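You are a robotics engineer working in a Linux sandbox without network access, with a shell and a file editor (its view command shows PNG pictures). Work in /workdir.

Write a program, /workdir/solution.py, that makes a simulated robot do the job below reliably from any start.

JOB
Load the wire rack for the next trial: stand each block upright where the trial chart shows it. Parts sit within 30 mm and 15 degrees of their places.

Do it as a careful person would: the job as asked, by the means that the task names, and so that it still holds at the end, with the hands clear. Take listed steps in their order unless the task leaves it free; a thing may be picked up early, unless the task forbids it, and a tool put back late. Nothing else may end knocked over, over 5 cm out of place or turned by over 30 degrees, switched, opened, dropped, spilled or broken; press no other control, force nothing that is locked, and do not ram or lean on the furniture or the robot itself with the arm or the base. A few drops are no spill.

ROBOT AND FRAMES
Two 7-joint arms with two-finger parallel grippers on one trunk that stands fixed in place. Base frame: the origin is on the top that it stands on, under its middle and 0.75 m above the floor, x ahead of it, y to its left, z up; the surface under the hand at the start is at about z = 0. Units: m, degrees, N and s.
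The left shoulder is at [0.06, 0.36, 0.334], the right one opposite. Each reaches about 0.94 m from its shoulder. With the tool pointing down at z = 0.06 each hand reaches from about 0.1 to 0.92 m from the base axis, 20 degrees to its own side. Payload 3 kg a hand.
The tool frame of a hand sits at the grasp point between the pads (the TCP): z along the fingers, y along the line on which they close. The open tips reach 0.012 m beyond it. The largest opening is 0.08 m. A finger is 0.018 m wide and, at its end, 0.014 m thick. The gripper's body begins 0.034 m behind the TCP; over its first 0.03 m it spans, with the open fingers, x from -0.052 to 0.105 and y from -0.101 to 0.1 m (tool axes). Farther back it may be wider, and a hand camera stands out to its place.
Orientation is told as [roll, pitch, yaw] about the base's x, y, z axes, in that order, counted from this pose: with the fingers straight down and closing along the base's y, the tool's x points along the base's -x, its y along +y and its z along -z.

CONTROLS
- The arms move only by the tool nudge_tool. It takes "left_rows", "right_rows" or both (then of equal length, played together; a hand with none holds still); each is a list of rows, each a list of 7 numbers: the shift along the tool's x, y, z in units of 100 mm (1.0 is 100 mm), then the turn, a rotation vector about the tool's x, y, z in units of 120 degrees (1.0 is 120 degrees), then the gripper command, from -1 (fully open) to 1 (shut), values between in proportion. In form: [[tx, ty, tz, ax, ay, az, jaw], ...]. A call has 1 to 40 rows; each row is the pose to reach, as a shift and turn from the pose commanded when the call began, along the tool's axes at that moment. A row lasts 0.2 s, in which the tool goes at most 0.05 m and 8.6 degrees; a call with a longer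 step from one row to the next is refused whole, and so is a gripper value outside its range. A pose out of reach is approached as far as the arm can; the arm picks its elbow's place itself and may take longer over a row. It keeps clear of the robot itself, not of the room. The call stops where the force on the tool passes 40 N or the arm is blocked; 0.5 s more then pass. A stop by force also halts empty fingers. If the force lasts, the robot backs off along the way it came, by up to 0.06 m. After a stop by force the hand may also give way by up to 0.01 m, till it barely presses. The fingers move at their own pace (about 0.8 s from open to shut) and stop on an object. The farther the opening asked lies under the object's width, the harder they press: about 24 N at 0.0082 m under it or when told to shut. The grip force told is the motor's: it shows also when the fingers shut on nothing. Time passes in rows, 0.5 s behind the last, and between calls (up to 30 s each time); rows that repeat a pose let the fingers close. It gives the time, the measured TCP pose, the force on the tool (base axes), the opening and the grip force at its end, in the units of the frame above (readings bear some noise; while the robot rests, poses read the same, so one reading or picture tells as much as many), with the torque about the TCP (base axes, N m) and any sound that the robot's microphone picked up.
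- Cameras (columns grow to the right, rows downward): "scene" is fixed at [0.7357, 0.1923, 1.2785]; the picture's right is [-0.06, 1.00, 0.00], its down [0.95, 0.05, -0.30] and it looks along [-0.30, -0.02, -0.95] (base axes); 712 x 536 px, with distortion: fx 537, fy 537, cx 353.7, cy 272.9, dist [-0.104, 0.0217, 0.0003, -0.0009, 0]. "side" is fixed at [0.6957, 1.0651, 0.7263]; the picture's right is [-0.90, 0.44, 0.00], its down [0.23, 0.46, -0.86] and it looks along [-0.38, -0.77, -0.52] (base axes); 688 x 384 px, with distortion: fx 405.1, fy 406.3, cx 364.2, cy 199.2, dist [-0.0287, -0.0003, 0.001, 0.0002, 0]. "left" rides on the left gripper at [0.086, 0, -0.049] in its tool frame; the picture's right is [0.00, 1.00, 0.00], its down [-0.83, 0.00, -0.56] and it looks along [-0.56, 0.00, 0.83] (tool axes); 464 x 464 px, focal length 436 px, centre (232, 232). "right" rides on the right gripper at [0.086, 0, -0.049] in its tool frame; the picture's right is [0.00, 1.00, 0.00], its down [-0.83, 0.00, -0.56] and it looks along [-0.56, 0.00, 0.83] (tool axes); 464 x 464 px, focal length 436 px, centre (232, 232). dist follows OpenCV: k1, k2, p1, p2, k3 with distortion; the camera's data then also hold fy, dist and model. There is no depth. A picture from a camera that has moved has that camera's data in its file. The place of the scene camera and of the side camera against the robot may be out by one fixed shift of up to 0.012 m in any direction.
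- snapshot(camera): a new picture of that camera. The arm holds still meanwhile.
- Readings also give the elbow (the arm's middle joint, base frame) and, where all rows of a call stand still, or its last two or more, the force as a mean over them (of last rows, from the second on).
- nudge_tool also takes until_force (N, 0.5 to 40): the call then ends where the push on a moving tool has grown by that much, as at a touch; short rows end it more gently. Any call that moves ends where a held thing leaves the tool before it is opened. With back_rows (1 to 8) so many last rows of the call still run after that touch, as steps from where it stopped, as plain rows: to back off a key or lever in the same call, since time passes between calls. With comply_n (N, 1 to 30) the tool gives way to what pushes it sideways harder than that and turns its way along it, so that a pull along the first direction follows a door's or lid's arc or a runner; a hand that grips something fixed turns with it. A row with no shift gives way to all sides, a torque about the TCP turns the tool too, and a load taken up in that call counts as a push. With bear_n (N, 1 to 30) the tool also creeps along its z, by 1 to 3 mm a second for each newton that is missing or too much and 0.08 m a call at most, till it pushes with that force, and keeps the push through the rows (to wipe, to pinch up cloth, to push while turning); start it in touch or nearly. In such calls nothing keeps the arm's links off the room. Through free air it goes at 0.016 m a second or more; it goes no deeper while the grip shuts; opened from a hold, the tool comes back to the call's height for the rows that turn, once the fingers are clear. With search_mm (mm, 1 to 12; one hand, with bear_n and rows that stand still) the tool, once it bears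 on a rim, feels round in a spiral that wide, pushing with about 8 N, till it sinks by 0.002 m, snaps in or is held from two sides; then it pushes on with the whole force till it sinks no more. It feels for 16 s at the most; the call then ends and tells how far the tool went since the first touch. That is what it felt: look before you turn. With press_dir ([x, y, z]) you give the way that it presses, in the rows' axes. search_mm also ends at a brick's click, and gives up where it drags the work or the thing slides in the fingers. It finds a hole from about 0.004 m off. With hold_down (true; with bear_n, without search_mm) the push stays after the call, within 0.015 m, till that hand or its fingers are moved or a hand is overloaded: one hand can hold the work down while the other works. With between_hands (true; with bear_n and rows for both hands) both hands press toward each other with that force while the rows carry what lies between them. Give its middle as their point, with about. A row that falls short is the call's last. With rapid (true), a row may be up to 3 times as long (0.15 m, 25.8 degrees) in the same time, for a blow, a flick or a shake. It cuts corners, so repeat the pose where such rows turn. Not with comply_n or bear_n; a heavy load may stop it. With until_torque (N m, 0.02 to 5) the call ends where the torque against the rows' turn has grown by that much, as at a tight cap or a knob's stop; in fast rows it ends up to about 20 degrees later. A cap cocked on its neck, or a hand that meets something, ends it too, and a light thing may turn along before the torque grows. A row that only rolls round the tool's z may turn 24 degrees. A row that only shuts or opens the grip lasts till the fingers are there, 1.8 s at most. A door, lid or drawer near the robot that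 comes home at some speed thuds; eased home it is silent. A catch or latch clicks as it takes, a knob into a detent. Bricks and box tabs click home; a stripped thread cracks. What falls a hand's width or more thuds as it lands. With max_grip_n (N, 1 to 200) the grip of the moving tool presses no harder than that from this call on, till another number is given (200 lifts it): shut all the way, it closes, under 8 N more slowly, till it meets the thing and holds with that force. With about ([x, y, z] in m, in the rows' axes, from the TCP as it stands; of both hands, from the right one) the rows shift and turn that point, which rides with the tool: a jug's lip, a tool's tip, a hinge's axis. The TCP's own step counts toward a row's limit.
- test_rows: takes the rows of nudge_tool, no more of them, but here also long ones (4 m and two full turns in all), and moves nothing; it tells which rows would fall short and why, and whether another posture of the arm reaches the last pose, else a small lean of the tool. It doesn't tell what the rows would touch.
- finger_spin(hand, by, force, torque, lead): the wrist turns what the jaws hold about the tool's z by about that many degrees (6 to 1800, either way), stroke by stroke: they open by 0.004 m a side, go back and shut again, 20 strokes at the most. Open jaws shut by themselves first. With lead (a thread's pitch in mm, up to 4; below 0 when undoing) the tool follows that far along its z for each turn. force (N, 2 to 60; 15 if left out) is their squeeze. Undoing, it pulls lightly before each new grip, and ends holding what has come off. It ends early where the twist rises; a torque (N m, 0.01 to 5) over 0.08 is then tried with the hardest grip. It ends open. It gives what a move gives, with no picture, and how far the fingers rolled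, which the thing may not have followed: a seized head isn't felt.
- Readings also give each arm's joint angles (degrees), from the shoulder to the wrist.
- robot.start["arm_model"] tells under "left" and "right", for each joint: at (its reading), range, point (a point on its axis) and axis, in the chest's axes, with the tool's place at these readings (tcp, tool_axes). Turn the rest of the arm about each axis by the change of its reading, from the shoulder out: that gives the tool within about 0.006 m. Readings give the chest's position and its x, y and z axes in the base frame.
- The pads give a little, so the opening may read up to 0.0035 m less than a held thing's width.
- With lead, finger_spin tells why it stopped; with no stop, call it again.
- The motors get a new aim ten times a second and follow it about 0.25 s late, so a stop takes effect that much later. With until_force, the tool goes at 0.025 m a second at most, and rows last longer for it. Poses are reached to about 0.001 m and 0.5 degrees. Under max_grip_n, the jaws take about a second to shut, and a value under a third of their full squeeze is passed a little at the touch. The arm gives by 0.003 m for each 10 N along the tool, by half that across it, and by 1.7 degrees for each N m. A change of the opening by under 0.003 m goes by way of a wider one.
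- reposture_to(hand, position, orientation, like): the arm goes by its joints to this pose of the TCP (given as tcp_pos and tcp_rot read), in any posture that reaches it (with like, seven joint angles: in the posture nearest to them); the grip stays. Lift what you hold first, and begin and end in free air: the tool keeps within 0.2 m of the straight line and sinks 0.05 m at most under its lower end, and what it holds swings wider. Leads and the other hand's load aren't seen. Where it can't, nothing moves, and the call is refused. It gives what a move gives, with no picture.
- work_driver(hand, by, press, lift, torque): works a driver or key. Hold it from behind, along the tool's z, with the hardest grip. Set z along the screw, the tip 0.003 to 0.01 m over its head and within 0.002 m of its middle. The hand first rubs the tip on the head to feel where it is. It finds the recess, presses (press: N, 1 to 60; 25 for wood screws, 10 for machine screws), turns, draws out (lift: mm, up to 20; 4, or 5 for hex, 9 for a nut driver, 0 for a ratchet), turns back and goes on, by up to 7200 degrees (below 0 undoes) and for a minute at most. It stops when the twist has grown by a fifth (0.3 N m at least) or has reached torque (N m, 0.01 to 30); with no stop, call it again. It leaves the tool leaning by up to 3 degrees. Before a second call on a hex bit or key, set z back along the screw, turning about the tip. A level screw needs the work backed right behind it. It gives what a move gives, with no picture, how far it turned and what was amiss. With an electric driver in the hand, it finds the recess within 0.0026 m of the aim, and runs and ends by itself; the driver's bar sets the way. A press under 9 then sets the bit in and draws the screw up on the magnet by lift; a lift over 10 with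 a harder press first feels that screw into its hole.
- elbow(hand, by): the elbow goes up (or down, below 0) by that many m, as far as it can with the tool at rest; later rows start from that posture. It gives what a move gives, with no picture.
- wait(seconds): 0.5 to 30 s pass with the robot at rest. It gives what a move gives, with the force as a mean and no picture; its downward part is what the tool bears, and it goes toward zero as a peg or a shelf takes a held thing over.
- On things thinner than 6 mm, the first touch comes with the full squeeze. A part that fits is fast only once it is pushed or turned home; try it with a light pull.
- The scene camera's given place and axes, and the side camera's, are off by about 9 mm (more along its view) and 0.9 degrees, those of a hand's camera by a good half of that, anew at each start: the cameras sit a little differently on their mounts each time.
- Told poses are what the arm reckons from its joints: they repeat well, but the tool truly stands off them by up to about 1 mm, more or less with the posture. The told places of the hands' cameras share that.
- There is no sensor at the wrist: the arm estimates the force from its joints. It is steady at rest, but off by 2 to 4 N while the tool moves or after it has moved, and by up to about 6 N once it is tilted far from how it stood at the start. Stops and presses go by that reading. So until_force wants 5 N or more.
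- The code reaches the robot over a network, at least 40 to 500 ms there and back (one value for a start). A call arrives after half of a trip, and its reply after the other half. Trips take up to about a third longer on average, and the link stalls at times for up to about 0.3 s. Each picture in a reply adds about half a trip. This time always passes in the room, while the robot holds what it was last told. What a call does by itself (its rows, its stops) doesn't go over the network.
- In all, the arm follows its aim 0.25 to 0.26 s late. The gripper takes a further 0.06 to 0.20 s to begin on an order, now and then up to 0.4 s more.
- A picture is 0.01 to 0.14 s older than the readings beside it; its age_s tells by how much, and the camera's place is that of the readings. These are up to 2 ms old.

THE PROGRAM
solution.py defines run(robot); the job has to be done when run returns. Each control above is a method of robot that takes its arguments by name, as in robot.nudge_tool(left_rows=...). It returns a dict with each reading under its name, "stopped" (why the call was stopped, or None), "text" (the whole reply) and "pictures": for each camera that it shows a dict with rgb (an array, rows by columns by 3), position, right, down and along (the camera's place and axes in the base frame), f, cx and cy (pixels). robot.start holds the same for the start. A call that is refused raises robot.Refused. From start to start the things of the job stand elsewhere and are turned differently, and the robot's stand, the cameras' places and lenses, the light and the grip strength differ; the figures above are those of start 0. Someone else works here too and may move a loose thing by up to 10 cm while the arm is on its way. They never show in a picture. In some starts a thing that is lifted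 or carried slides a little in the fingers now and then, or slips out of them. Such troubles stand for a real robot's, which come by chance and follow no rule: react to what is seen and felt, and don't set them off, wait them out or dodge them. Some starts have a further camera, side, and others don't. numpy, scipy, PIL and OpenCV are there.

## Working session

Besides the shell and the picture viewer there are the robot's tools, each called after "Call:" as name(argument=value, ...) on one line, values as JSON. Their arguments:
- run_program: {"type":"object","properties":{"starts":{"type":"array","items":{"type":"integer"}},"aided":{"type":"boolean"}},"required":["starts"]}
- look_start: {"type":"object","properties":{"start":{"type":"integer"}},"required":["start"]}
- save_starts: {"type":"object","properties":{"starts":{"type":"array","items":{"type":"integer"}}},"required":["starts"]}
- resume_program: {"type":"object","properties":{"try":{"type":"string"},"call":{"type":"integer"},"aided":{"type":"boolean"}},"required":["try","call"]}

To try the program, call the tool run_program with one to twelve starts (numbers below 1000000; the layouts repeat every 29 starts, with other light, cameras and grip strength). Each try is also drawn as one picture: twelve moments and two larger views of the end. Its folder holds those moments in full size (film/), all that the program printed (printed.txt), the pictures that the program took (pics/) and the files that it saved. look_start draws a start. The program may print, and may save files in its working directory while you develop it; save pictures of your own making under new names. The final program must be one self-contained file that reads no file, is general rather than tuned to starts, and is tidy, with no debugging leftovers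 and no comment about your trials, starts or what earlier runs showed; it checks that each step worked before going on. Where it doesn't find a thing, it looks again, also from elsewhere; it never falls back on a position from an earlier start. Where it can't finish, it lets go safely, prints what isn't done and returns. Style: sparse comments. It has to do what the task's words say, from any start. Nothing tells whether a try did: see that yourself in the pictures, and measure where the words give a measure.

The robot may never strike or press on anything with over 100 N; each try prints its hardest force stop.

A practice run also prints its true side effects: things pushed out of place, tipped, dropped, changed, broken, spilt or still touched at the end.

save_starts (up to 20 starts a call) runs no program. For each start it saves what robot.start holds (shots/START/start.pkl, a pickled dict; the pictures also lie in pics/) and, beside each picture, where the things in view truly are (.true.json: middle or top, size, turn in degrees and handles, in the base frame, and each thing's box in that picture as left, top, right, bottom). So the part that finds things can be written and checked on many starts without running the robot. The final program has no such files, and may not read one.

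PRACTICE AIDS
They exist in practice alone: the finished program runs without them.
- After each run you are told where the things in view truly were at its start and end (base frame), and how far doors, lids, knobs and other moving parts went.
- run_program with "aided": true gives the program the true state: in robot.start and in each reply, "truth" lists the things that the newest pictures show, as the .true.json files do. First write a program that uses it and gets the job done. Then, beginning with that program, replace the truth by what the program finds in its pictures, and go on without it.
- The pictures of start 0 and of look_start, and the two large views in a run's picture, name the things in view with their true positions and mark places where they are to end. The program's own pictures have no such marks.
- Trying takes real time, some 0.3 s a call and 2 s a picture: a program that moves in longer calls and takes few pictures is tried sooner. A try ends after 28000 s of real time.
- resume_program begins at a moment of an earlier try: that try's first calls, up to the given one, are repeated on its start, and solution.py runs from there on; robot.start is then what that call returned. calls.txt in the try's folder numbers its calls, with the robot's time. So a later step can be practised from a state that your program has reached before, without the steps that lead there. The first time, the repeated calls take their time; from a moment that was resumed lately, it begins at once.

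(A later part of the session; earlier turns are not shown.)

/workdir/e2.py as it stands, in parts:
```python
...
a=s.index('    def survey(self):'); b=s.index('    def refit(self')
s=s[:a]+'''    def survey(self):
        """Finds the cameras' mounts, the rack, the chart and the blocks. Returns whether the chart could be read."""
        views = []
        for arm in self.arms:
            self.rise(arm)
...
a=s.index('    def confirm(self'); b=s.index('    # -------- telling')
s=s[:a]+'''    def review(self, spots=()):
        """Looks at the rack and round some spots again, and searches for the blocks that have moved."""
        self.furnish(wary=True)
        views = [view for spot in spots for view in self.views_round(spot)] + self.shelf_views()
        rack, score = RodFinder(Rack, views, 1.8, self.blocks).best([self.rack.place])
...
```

View /workdir/runs/020_start87/film.png

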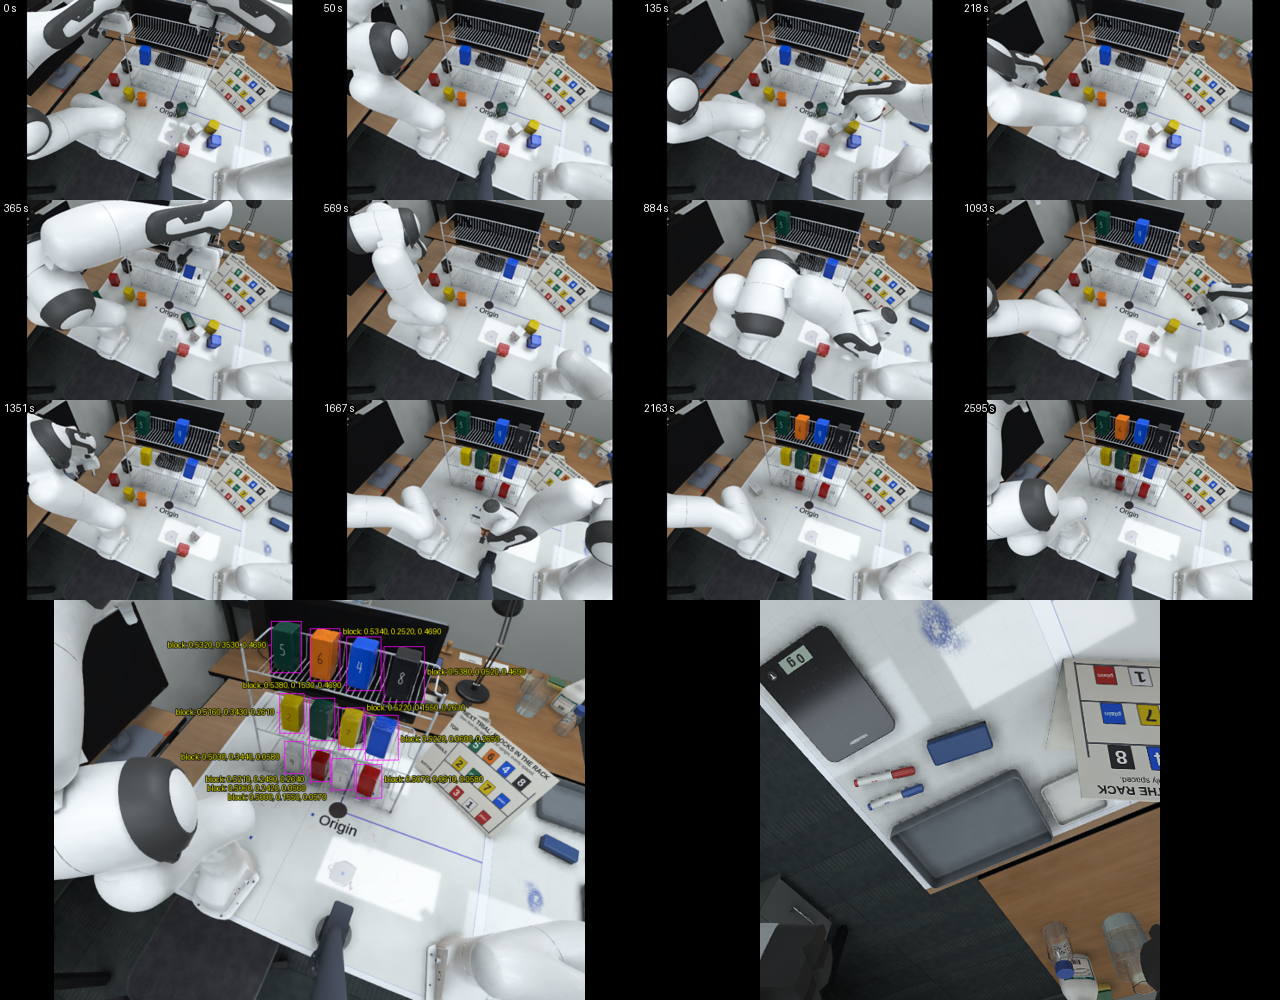

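View /workdir/v/e1.png

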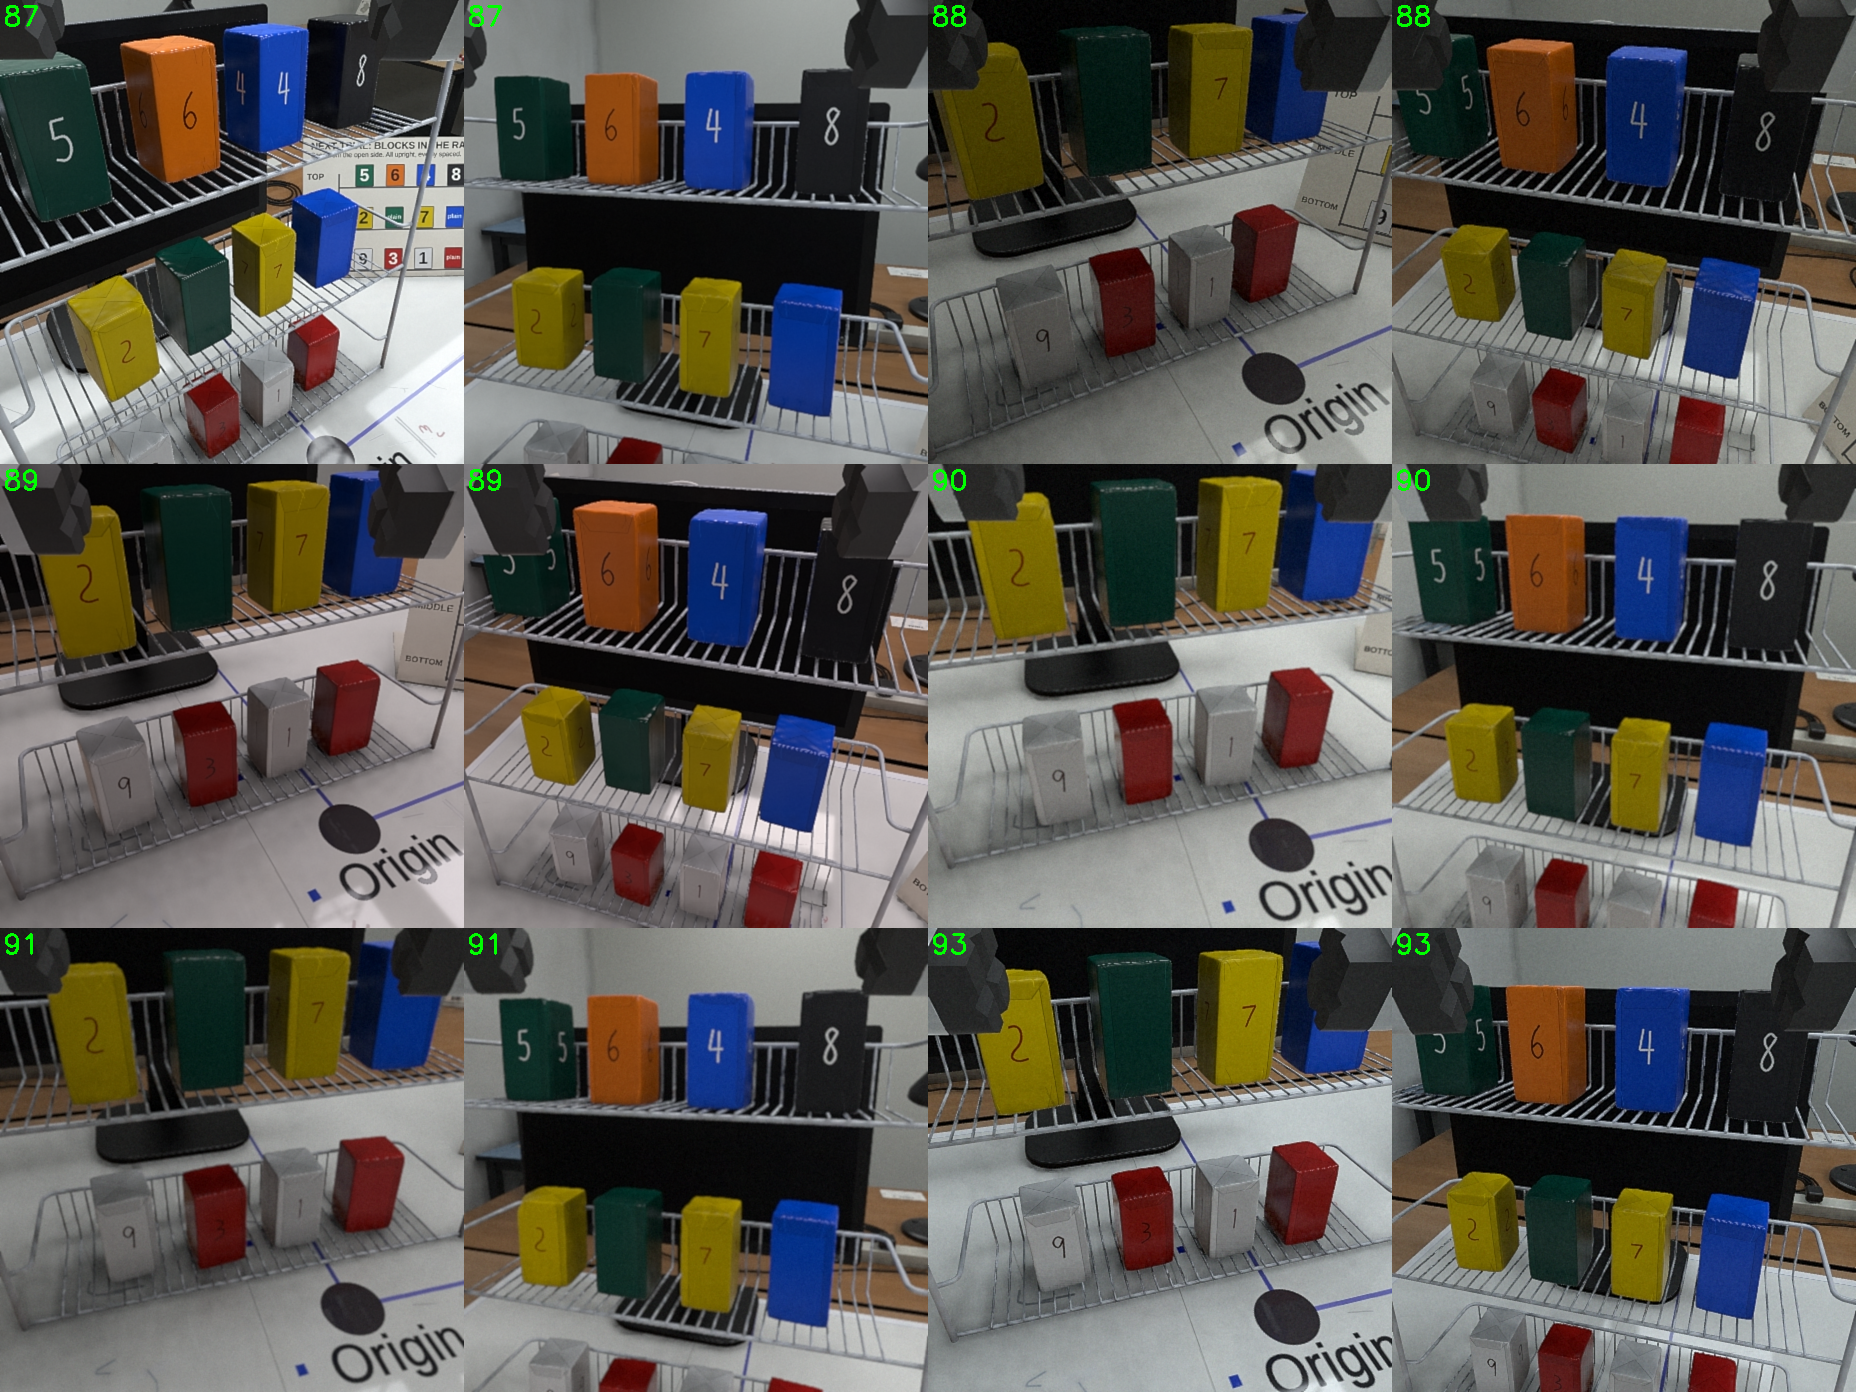

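View /workdir/v/e2.png

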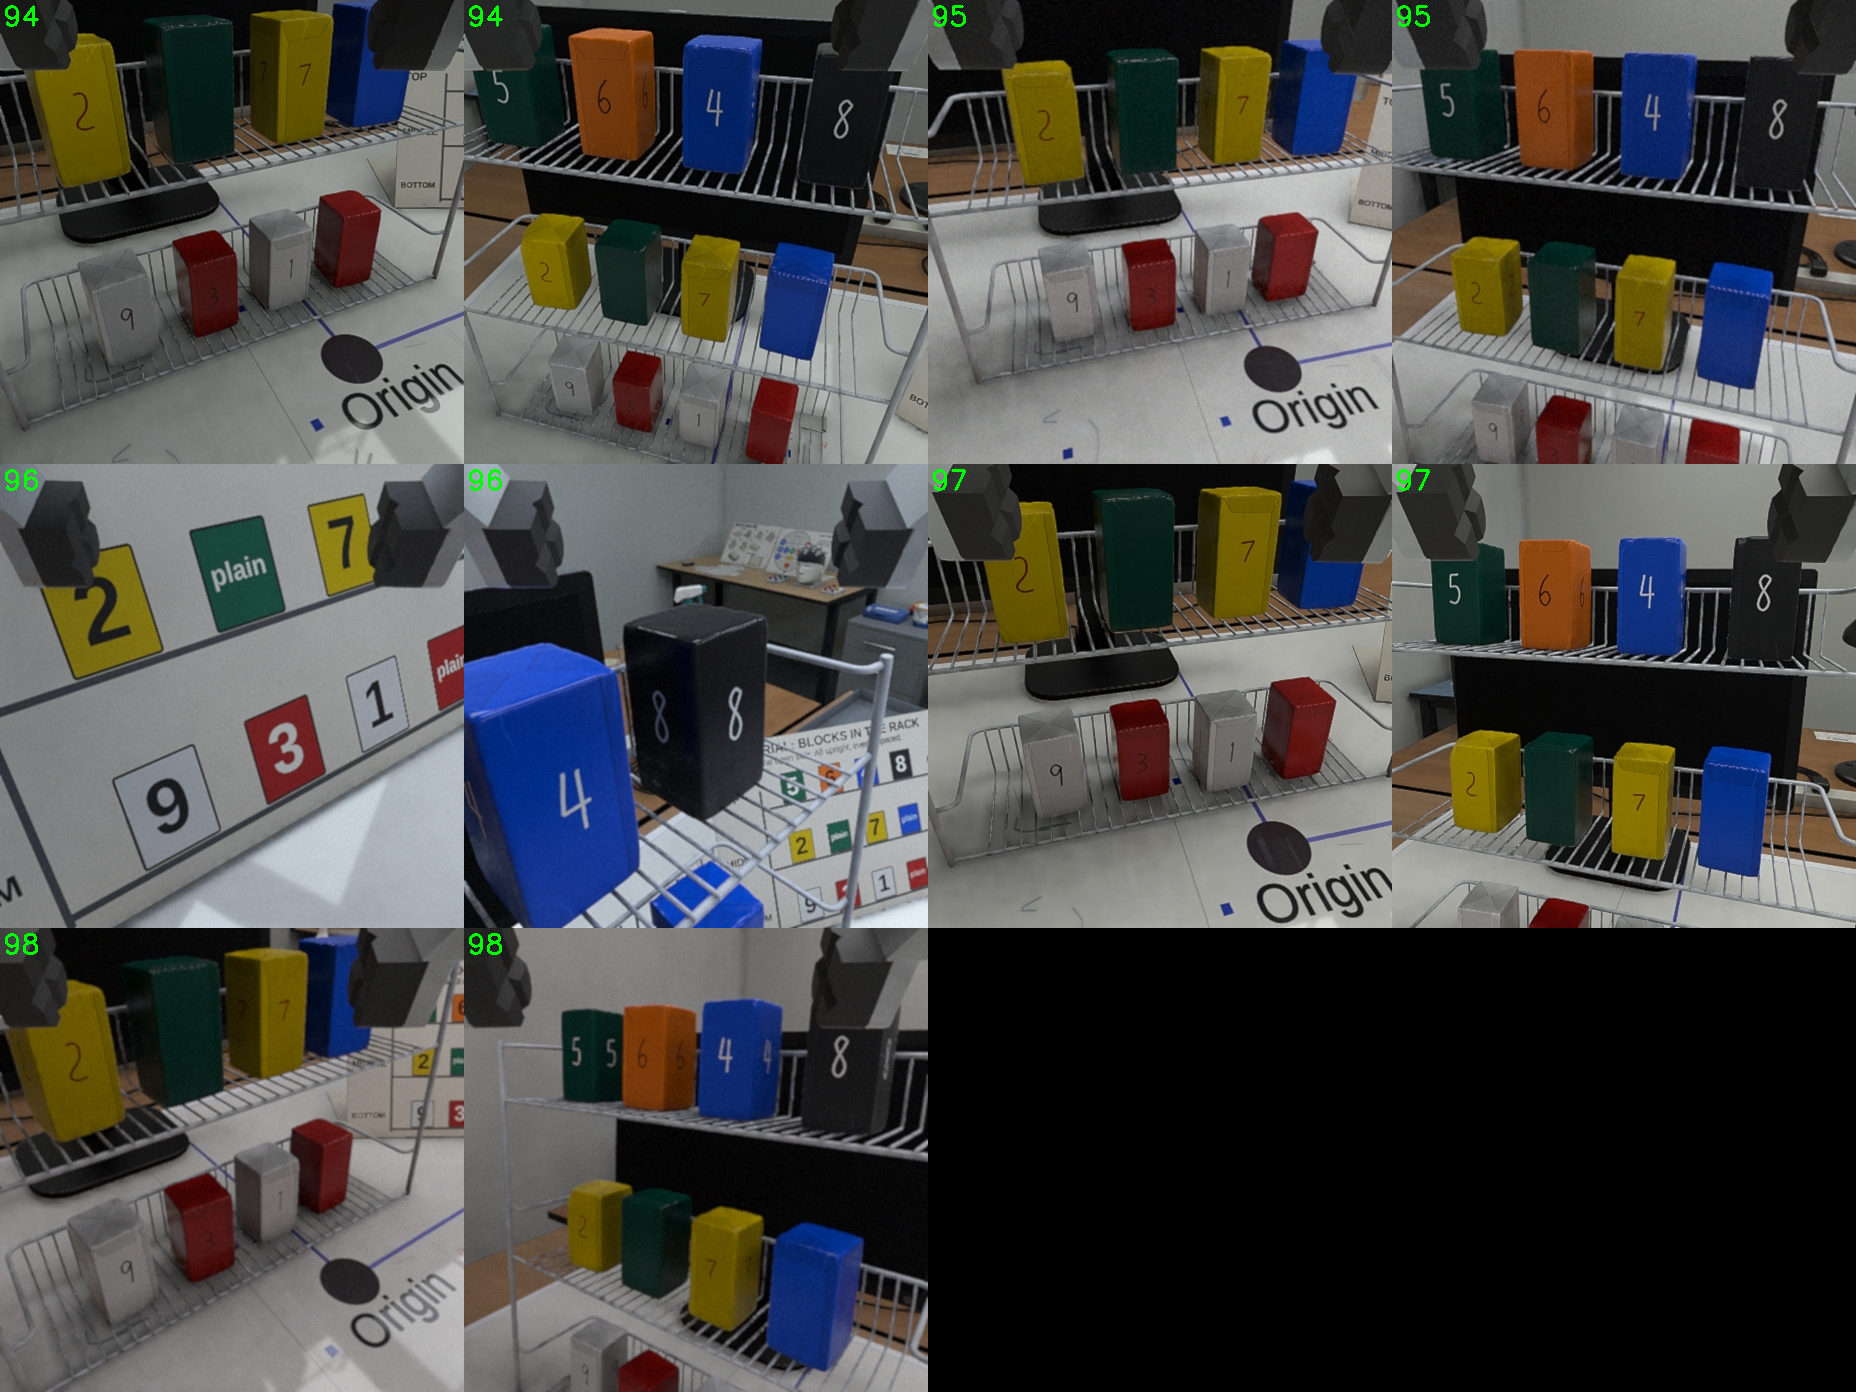

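View /workdir/runs/020_start96/film.png

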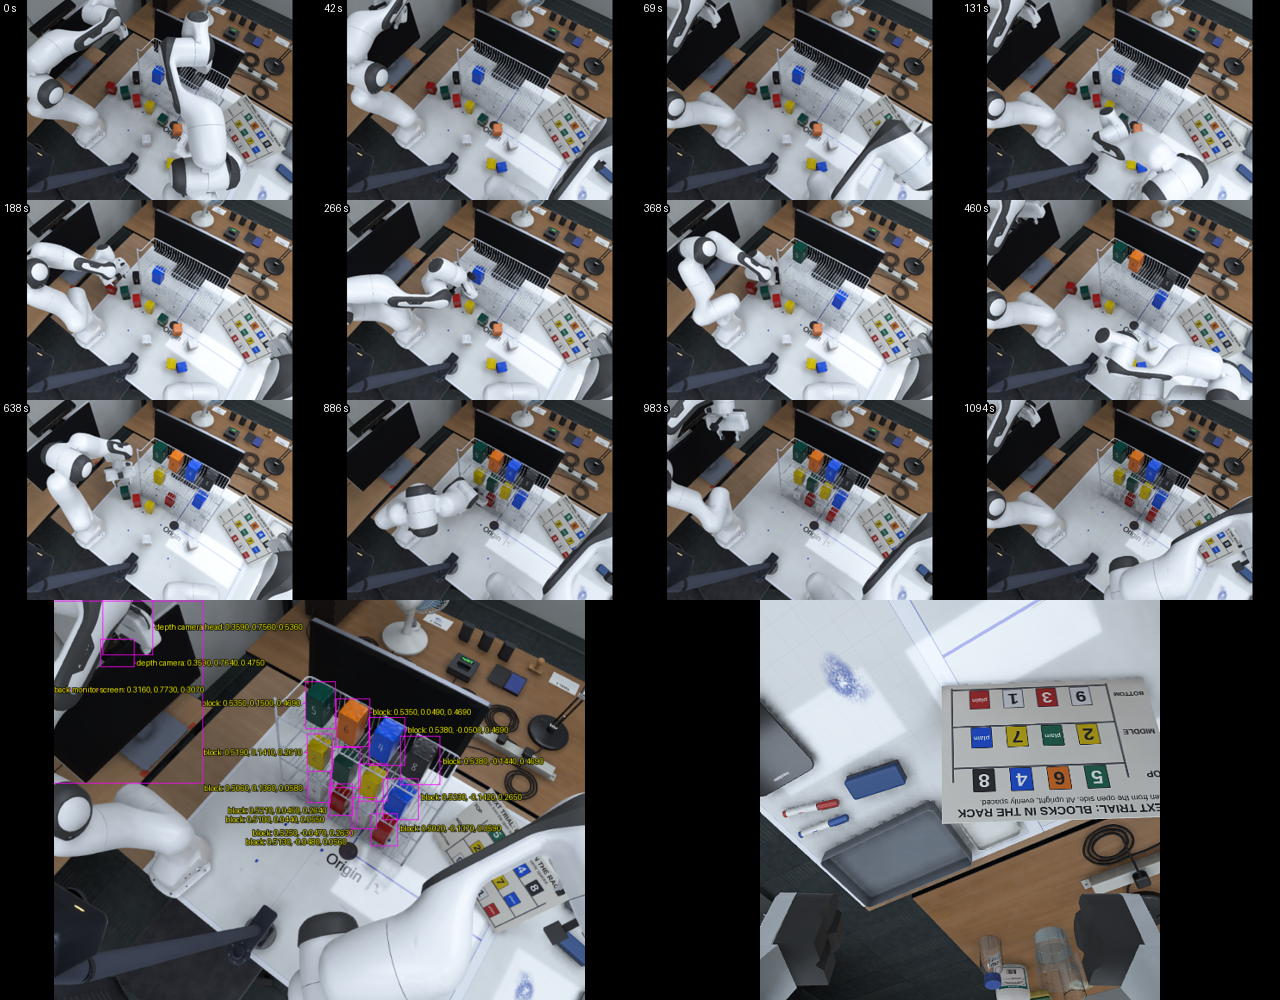

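```bash
cd /workdir; grep -n -i "stop\|short" runs/020_start93/calls.txt | head -30; echo; head -5 runs/020_start93/calls.txt | cut -c1-250; echo; grep -n -i "short" runs/020_start95/calls.txt | head; cat runs/020_start93/printed.txt; ls runs/020_start96/pics | tail -30 | tr '\n' ' '
```

```text
1 1.5 s nudge_tool
2 2.9 s nudge_tool
3 6.6 s nudge_tool
4 10.0 s nudge_tool
5 10.2 s snapshot

The block for place 4 of the top shelf: stopped in row 6 (left hand): the force on the tool changed by as much as was asked; the commanded pose now lies on the row's line, as far along as the tool got
The block for place 1 of the bottom shelf: it is not seen where it should be
All blocks stand where the chart shows them.
436_left.json 436_left.png 438_left.json 438_left.png 444_left.json 444_left.png 449_left.json 449_left.png 451_left.json 451_left.png 454_right.json 454_right.png 456_right.json 456_right.png 458_right.json 458_right.png 460_right.json 460_right.png 465_right.json 465_right.png 469_right.json 469_right.png 474_right.json 474_right.png 476_right.json 476_right.png 482_right.json 482_right.png 487_right.json 487_right.png 
```

```bash
cd /workdir; cat > sheet.py <<'EOF'
import sys,glob,os,cv2,numpy as np
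run,lo,hi=sys.argv[1],int(sys.argv[2]),int(sys.argv[3]); size=int(sys.argv[4]) if len(sys.argv)>4 else 200; cols=int(sys.argv[5]) if len(sys.argv)>5 else 8
fs=sorted((int(os.path.basename(f).split('_')[0]),f) for f in glob.glob(run+'/pics/*.png'))
ims=[cv2.putText(cv2.resize(cv2.imread(f),(size,size),interpolation=cv2.INTER_AREA),os.path.basename(f)[:-4],(2,size-5),0,0.5,(0,255,0),1) for n,f in fs if lo<=n<=hi]
ims+=[ims[0]*0]*(-len(ims)%cols)
cv2.imwrite('v/a.png',np.vstack([np.hstack(ims[i:i+cols]) for i in range(0,len(ims),cols)]))
EOF
python sheet.py runs/020_start93 120 260 180 9
```

```text
(no output)
```

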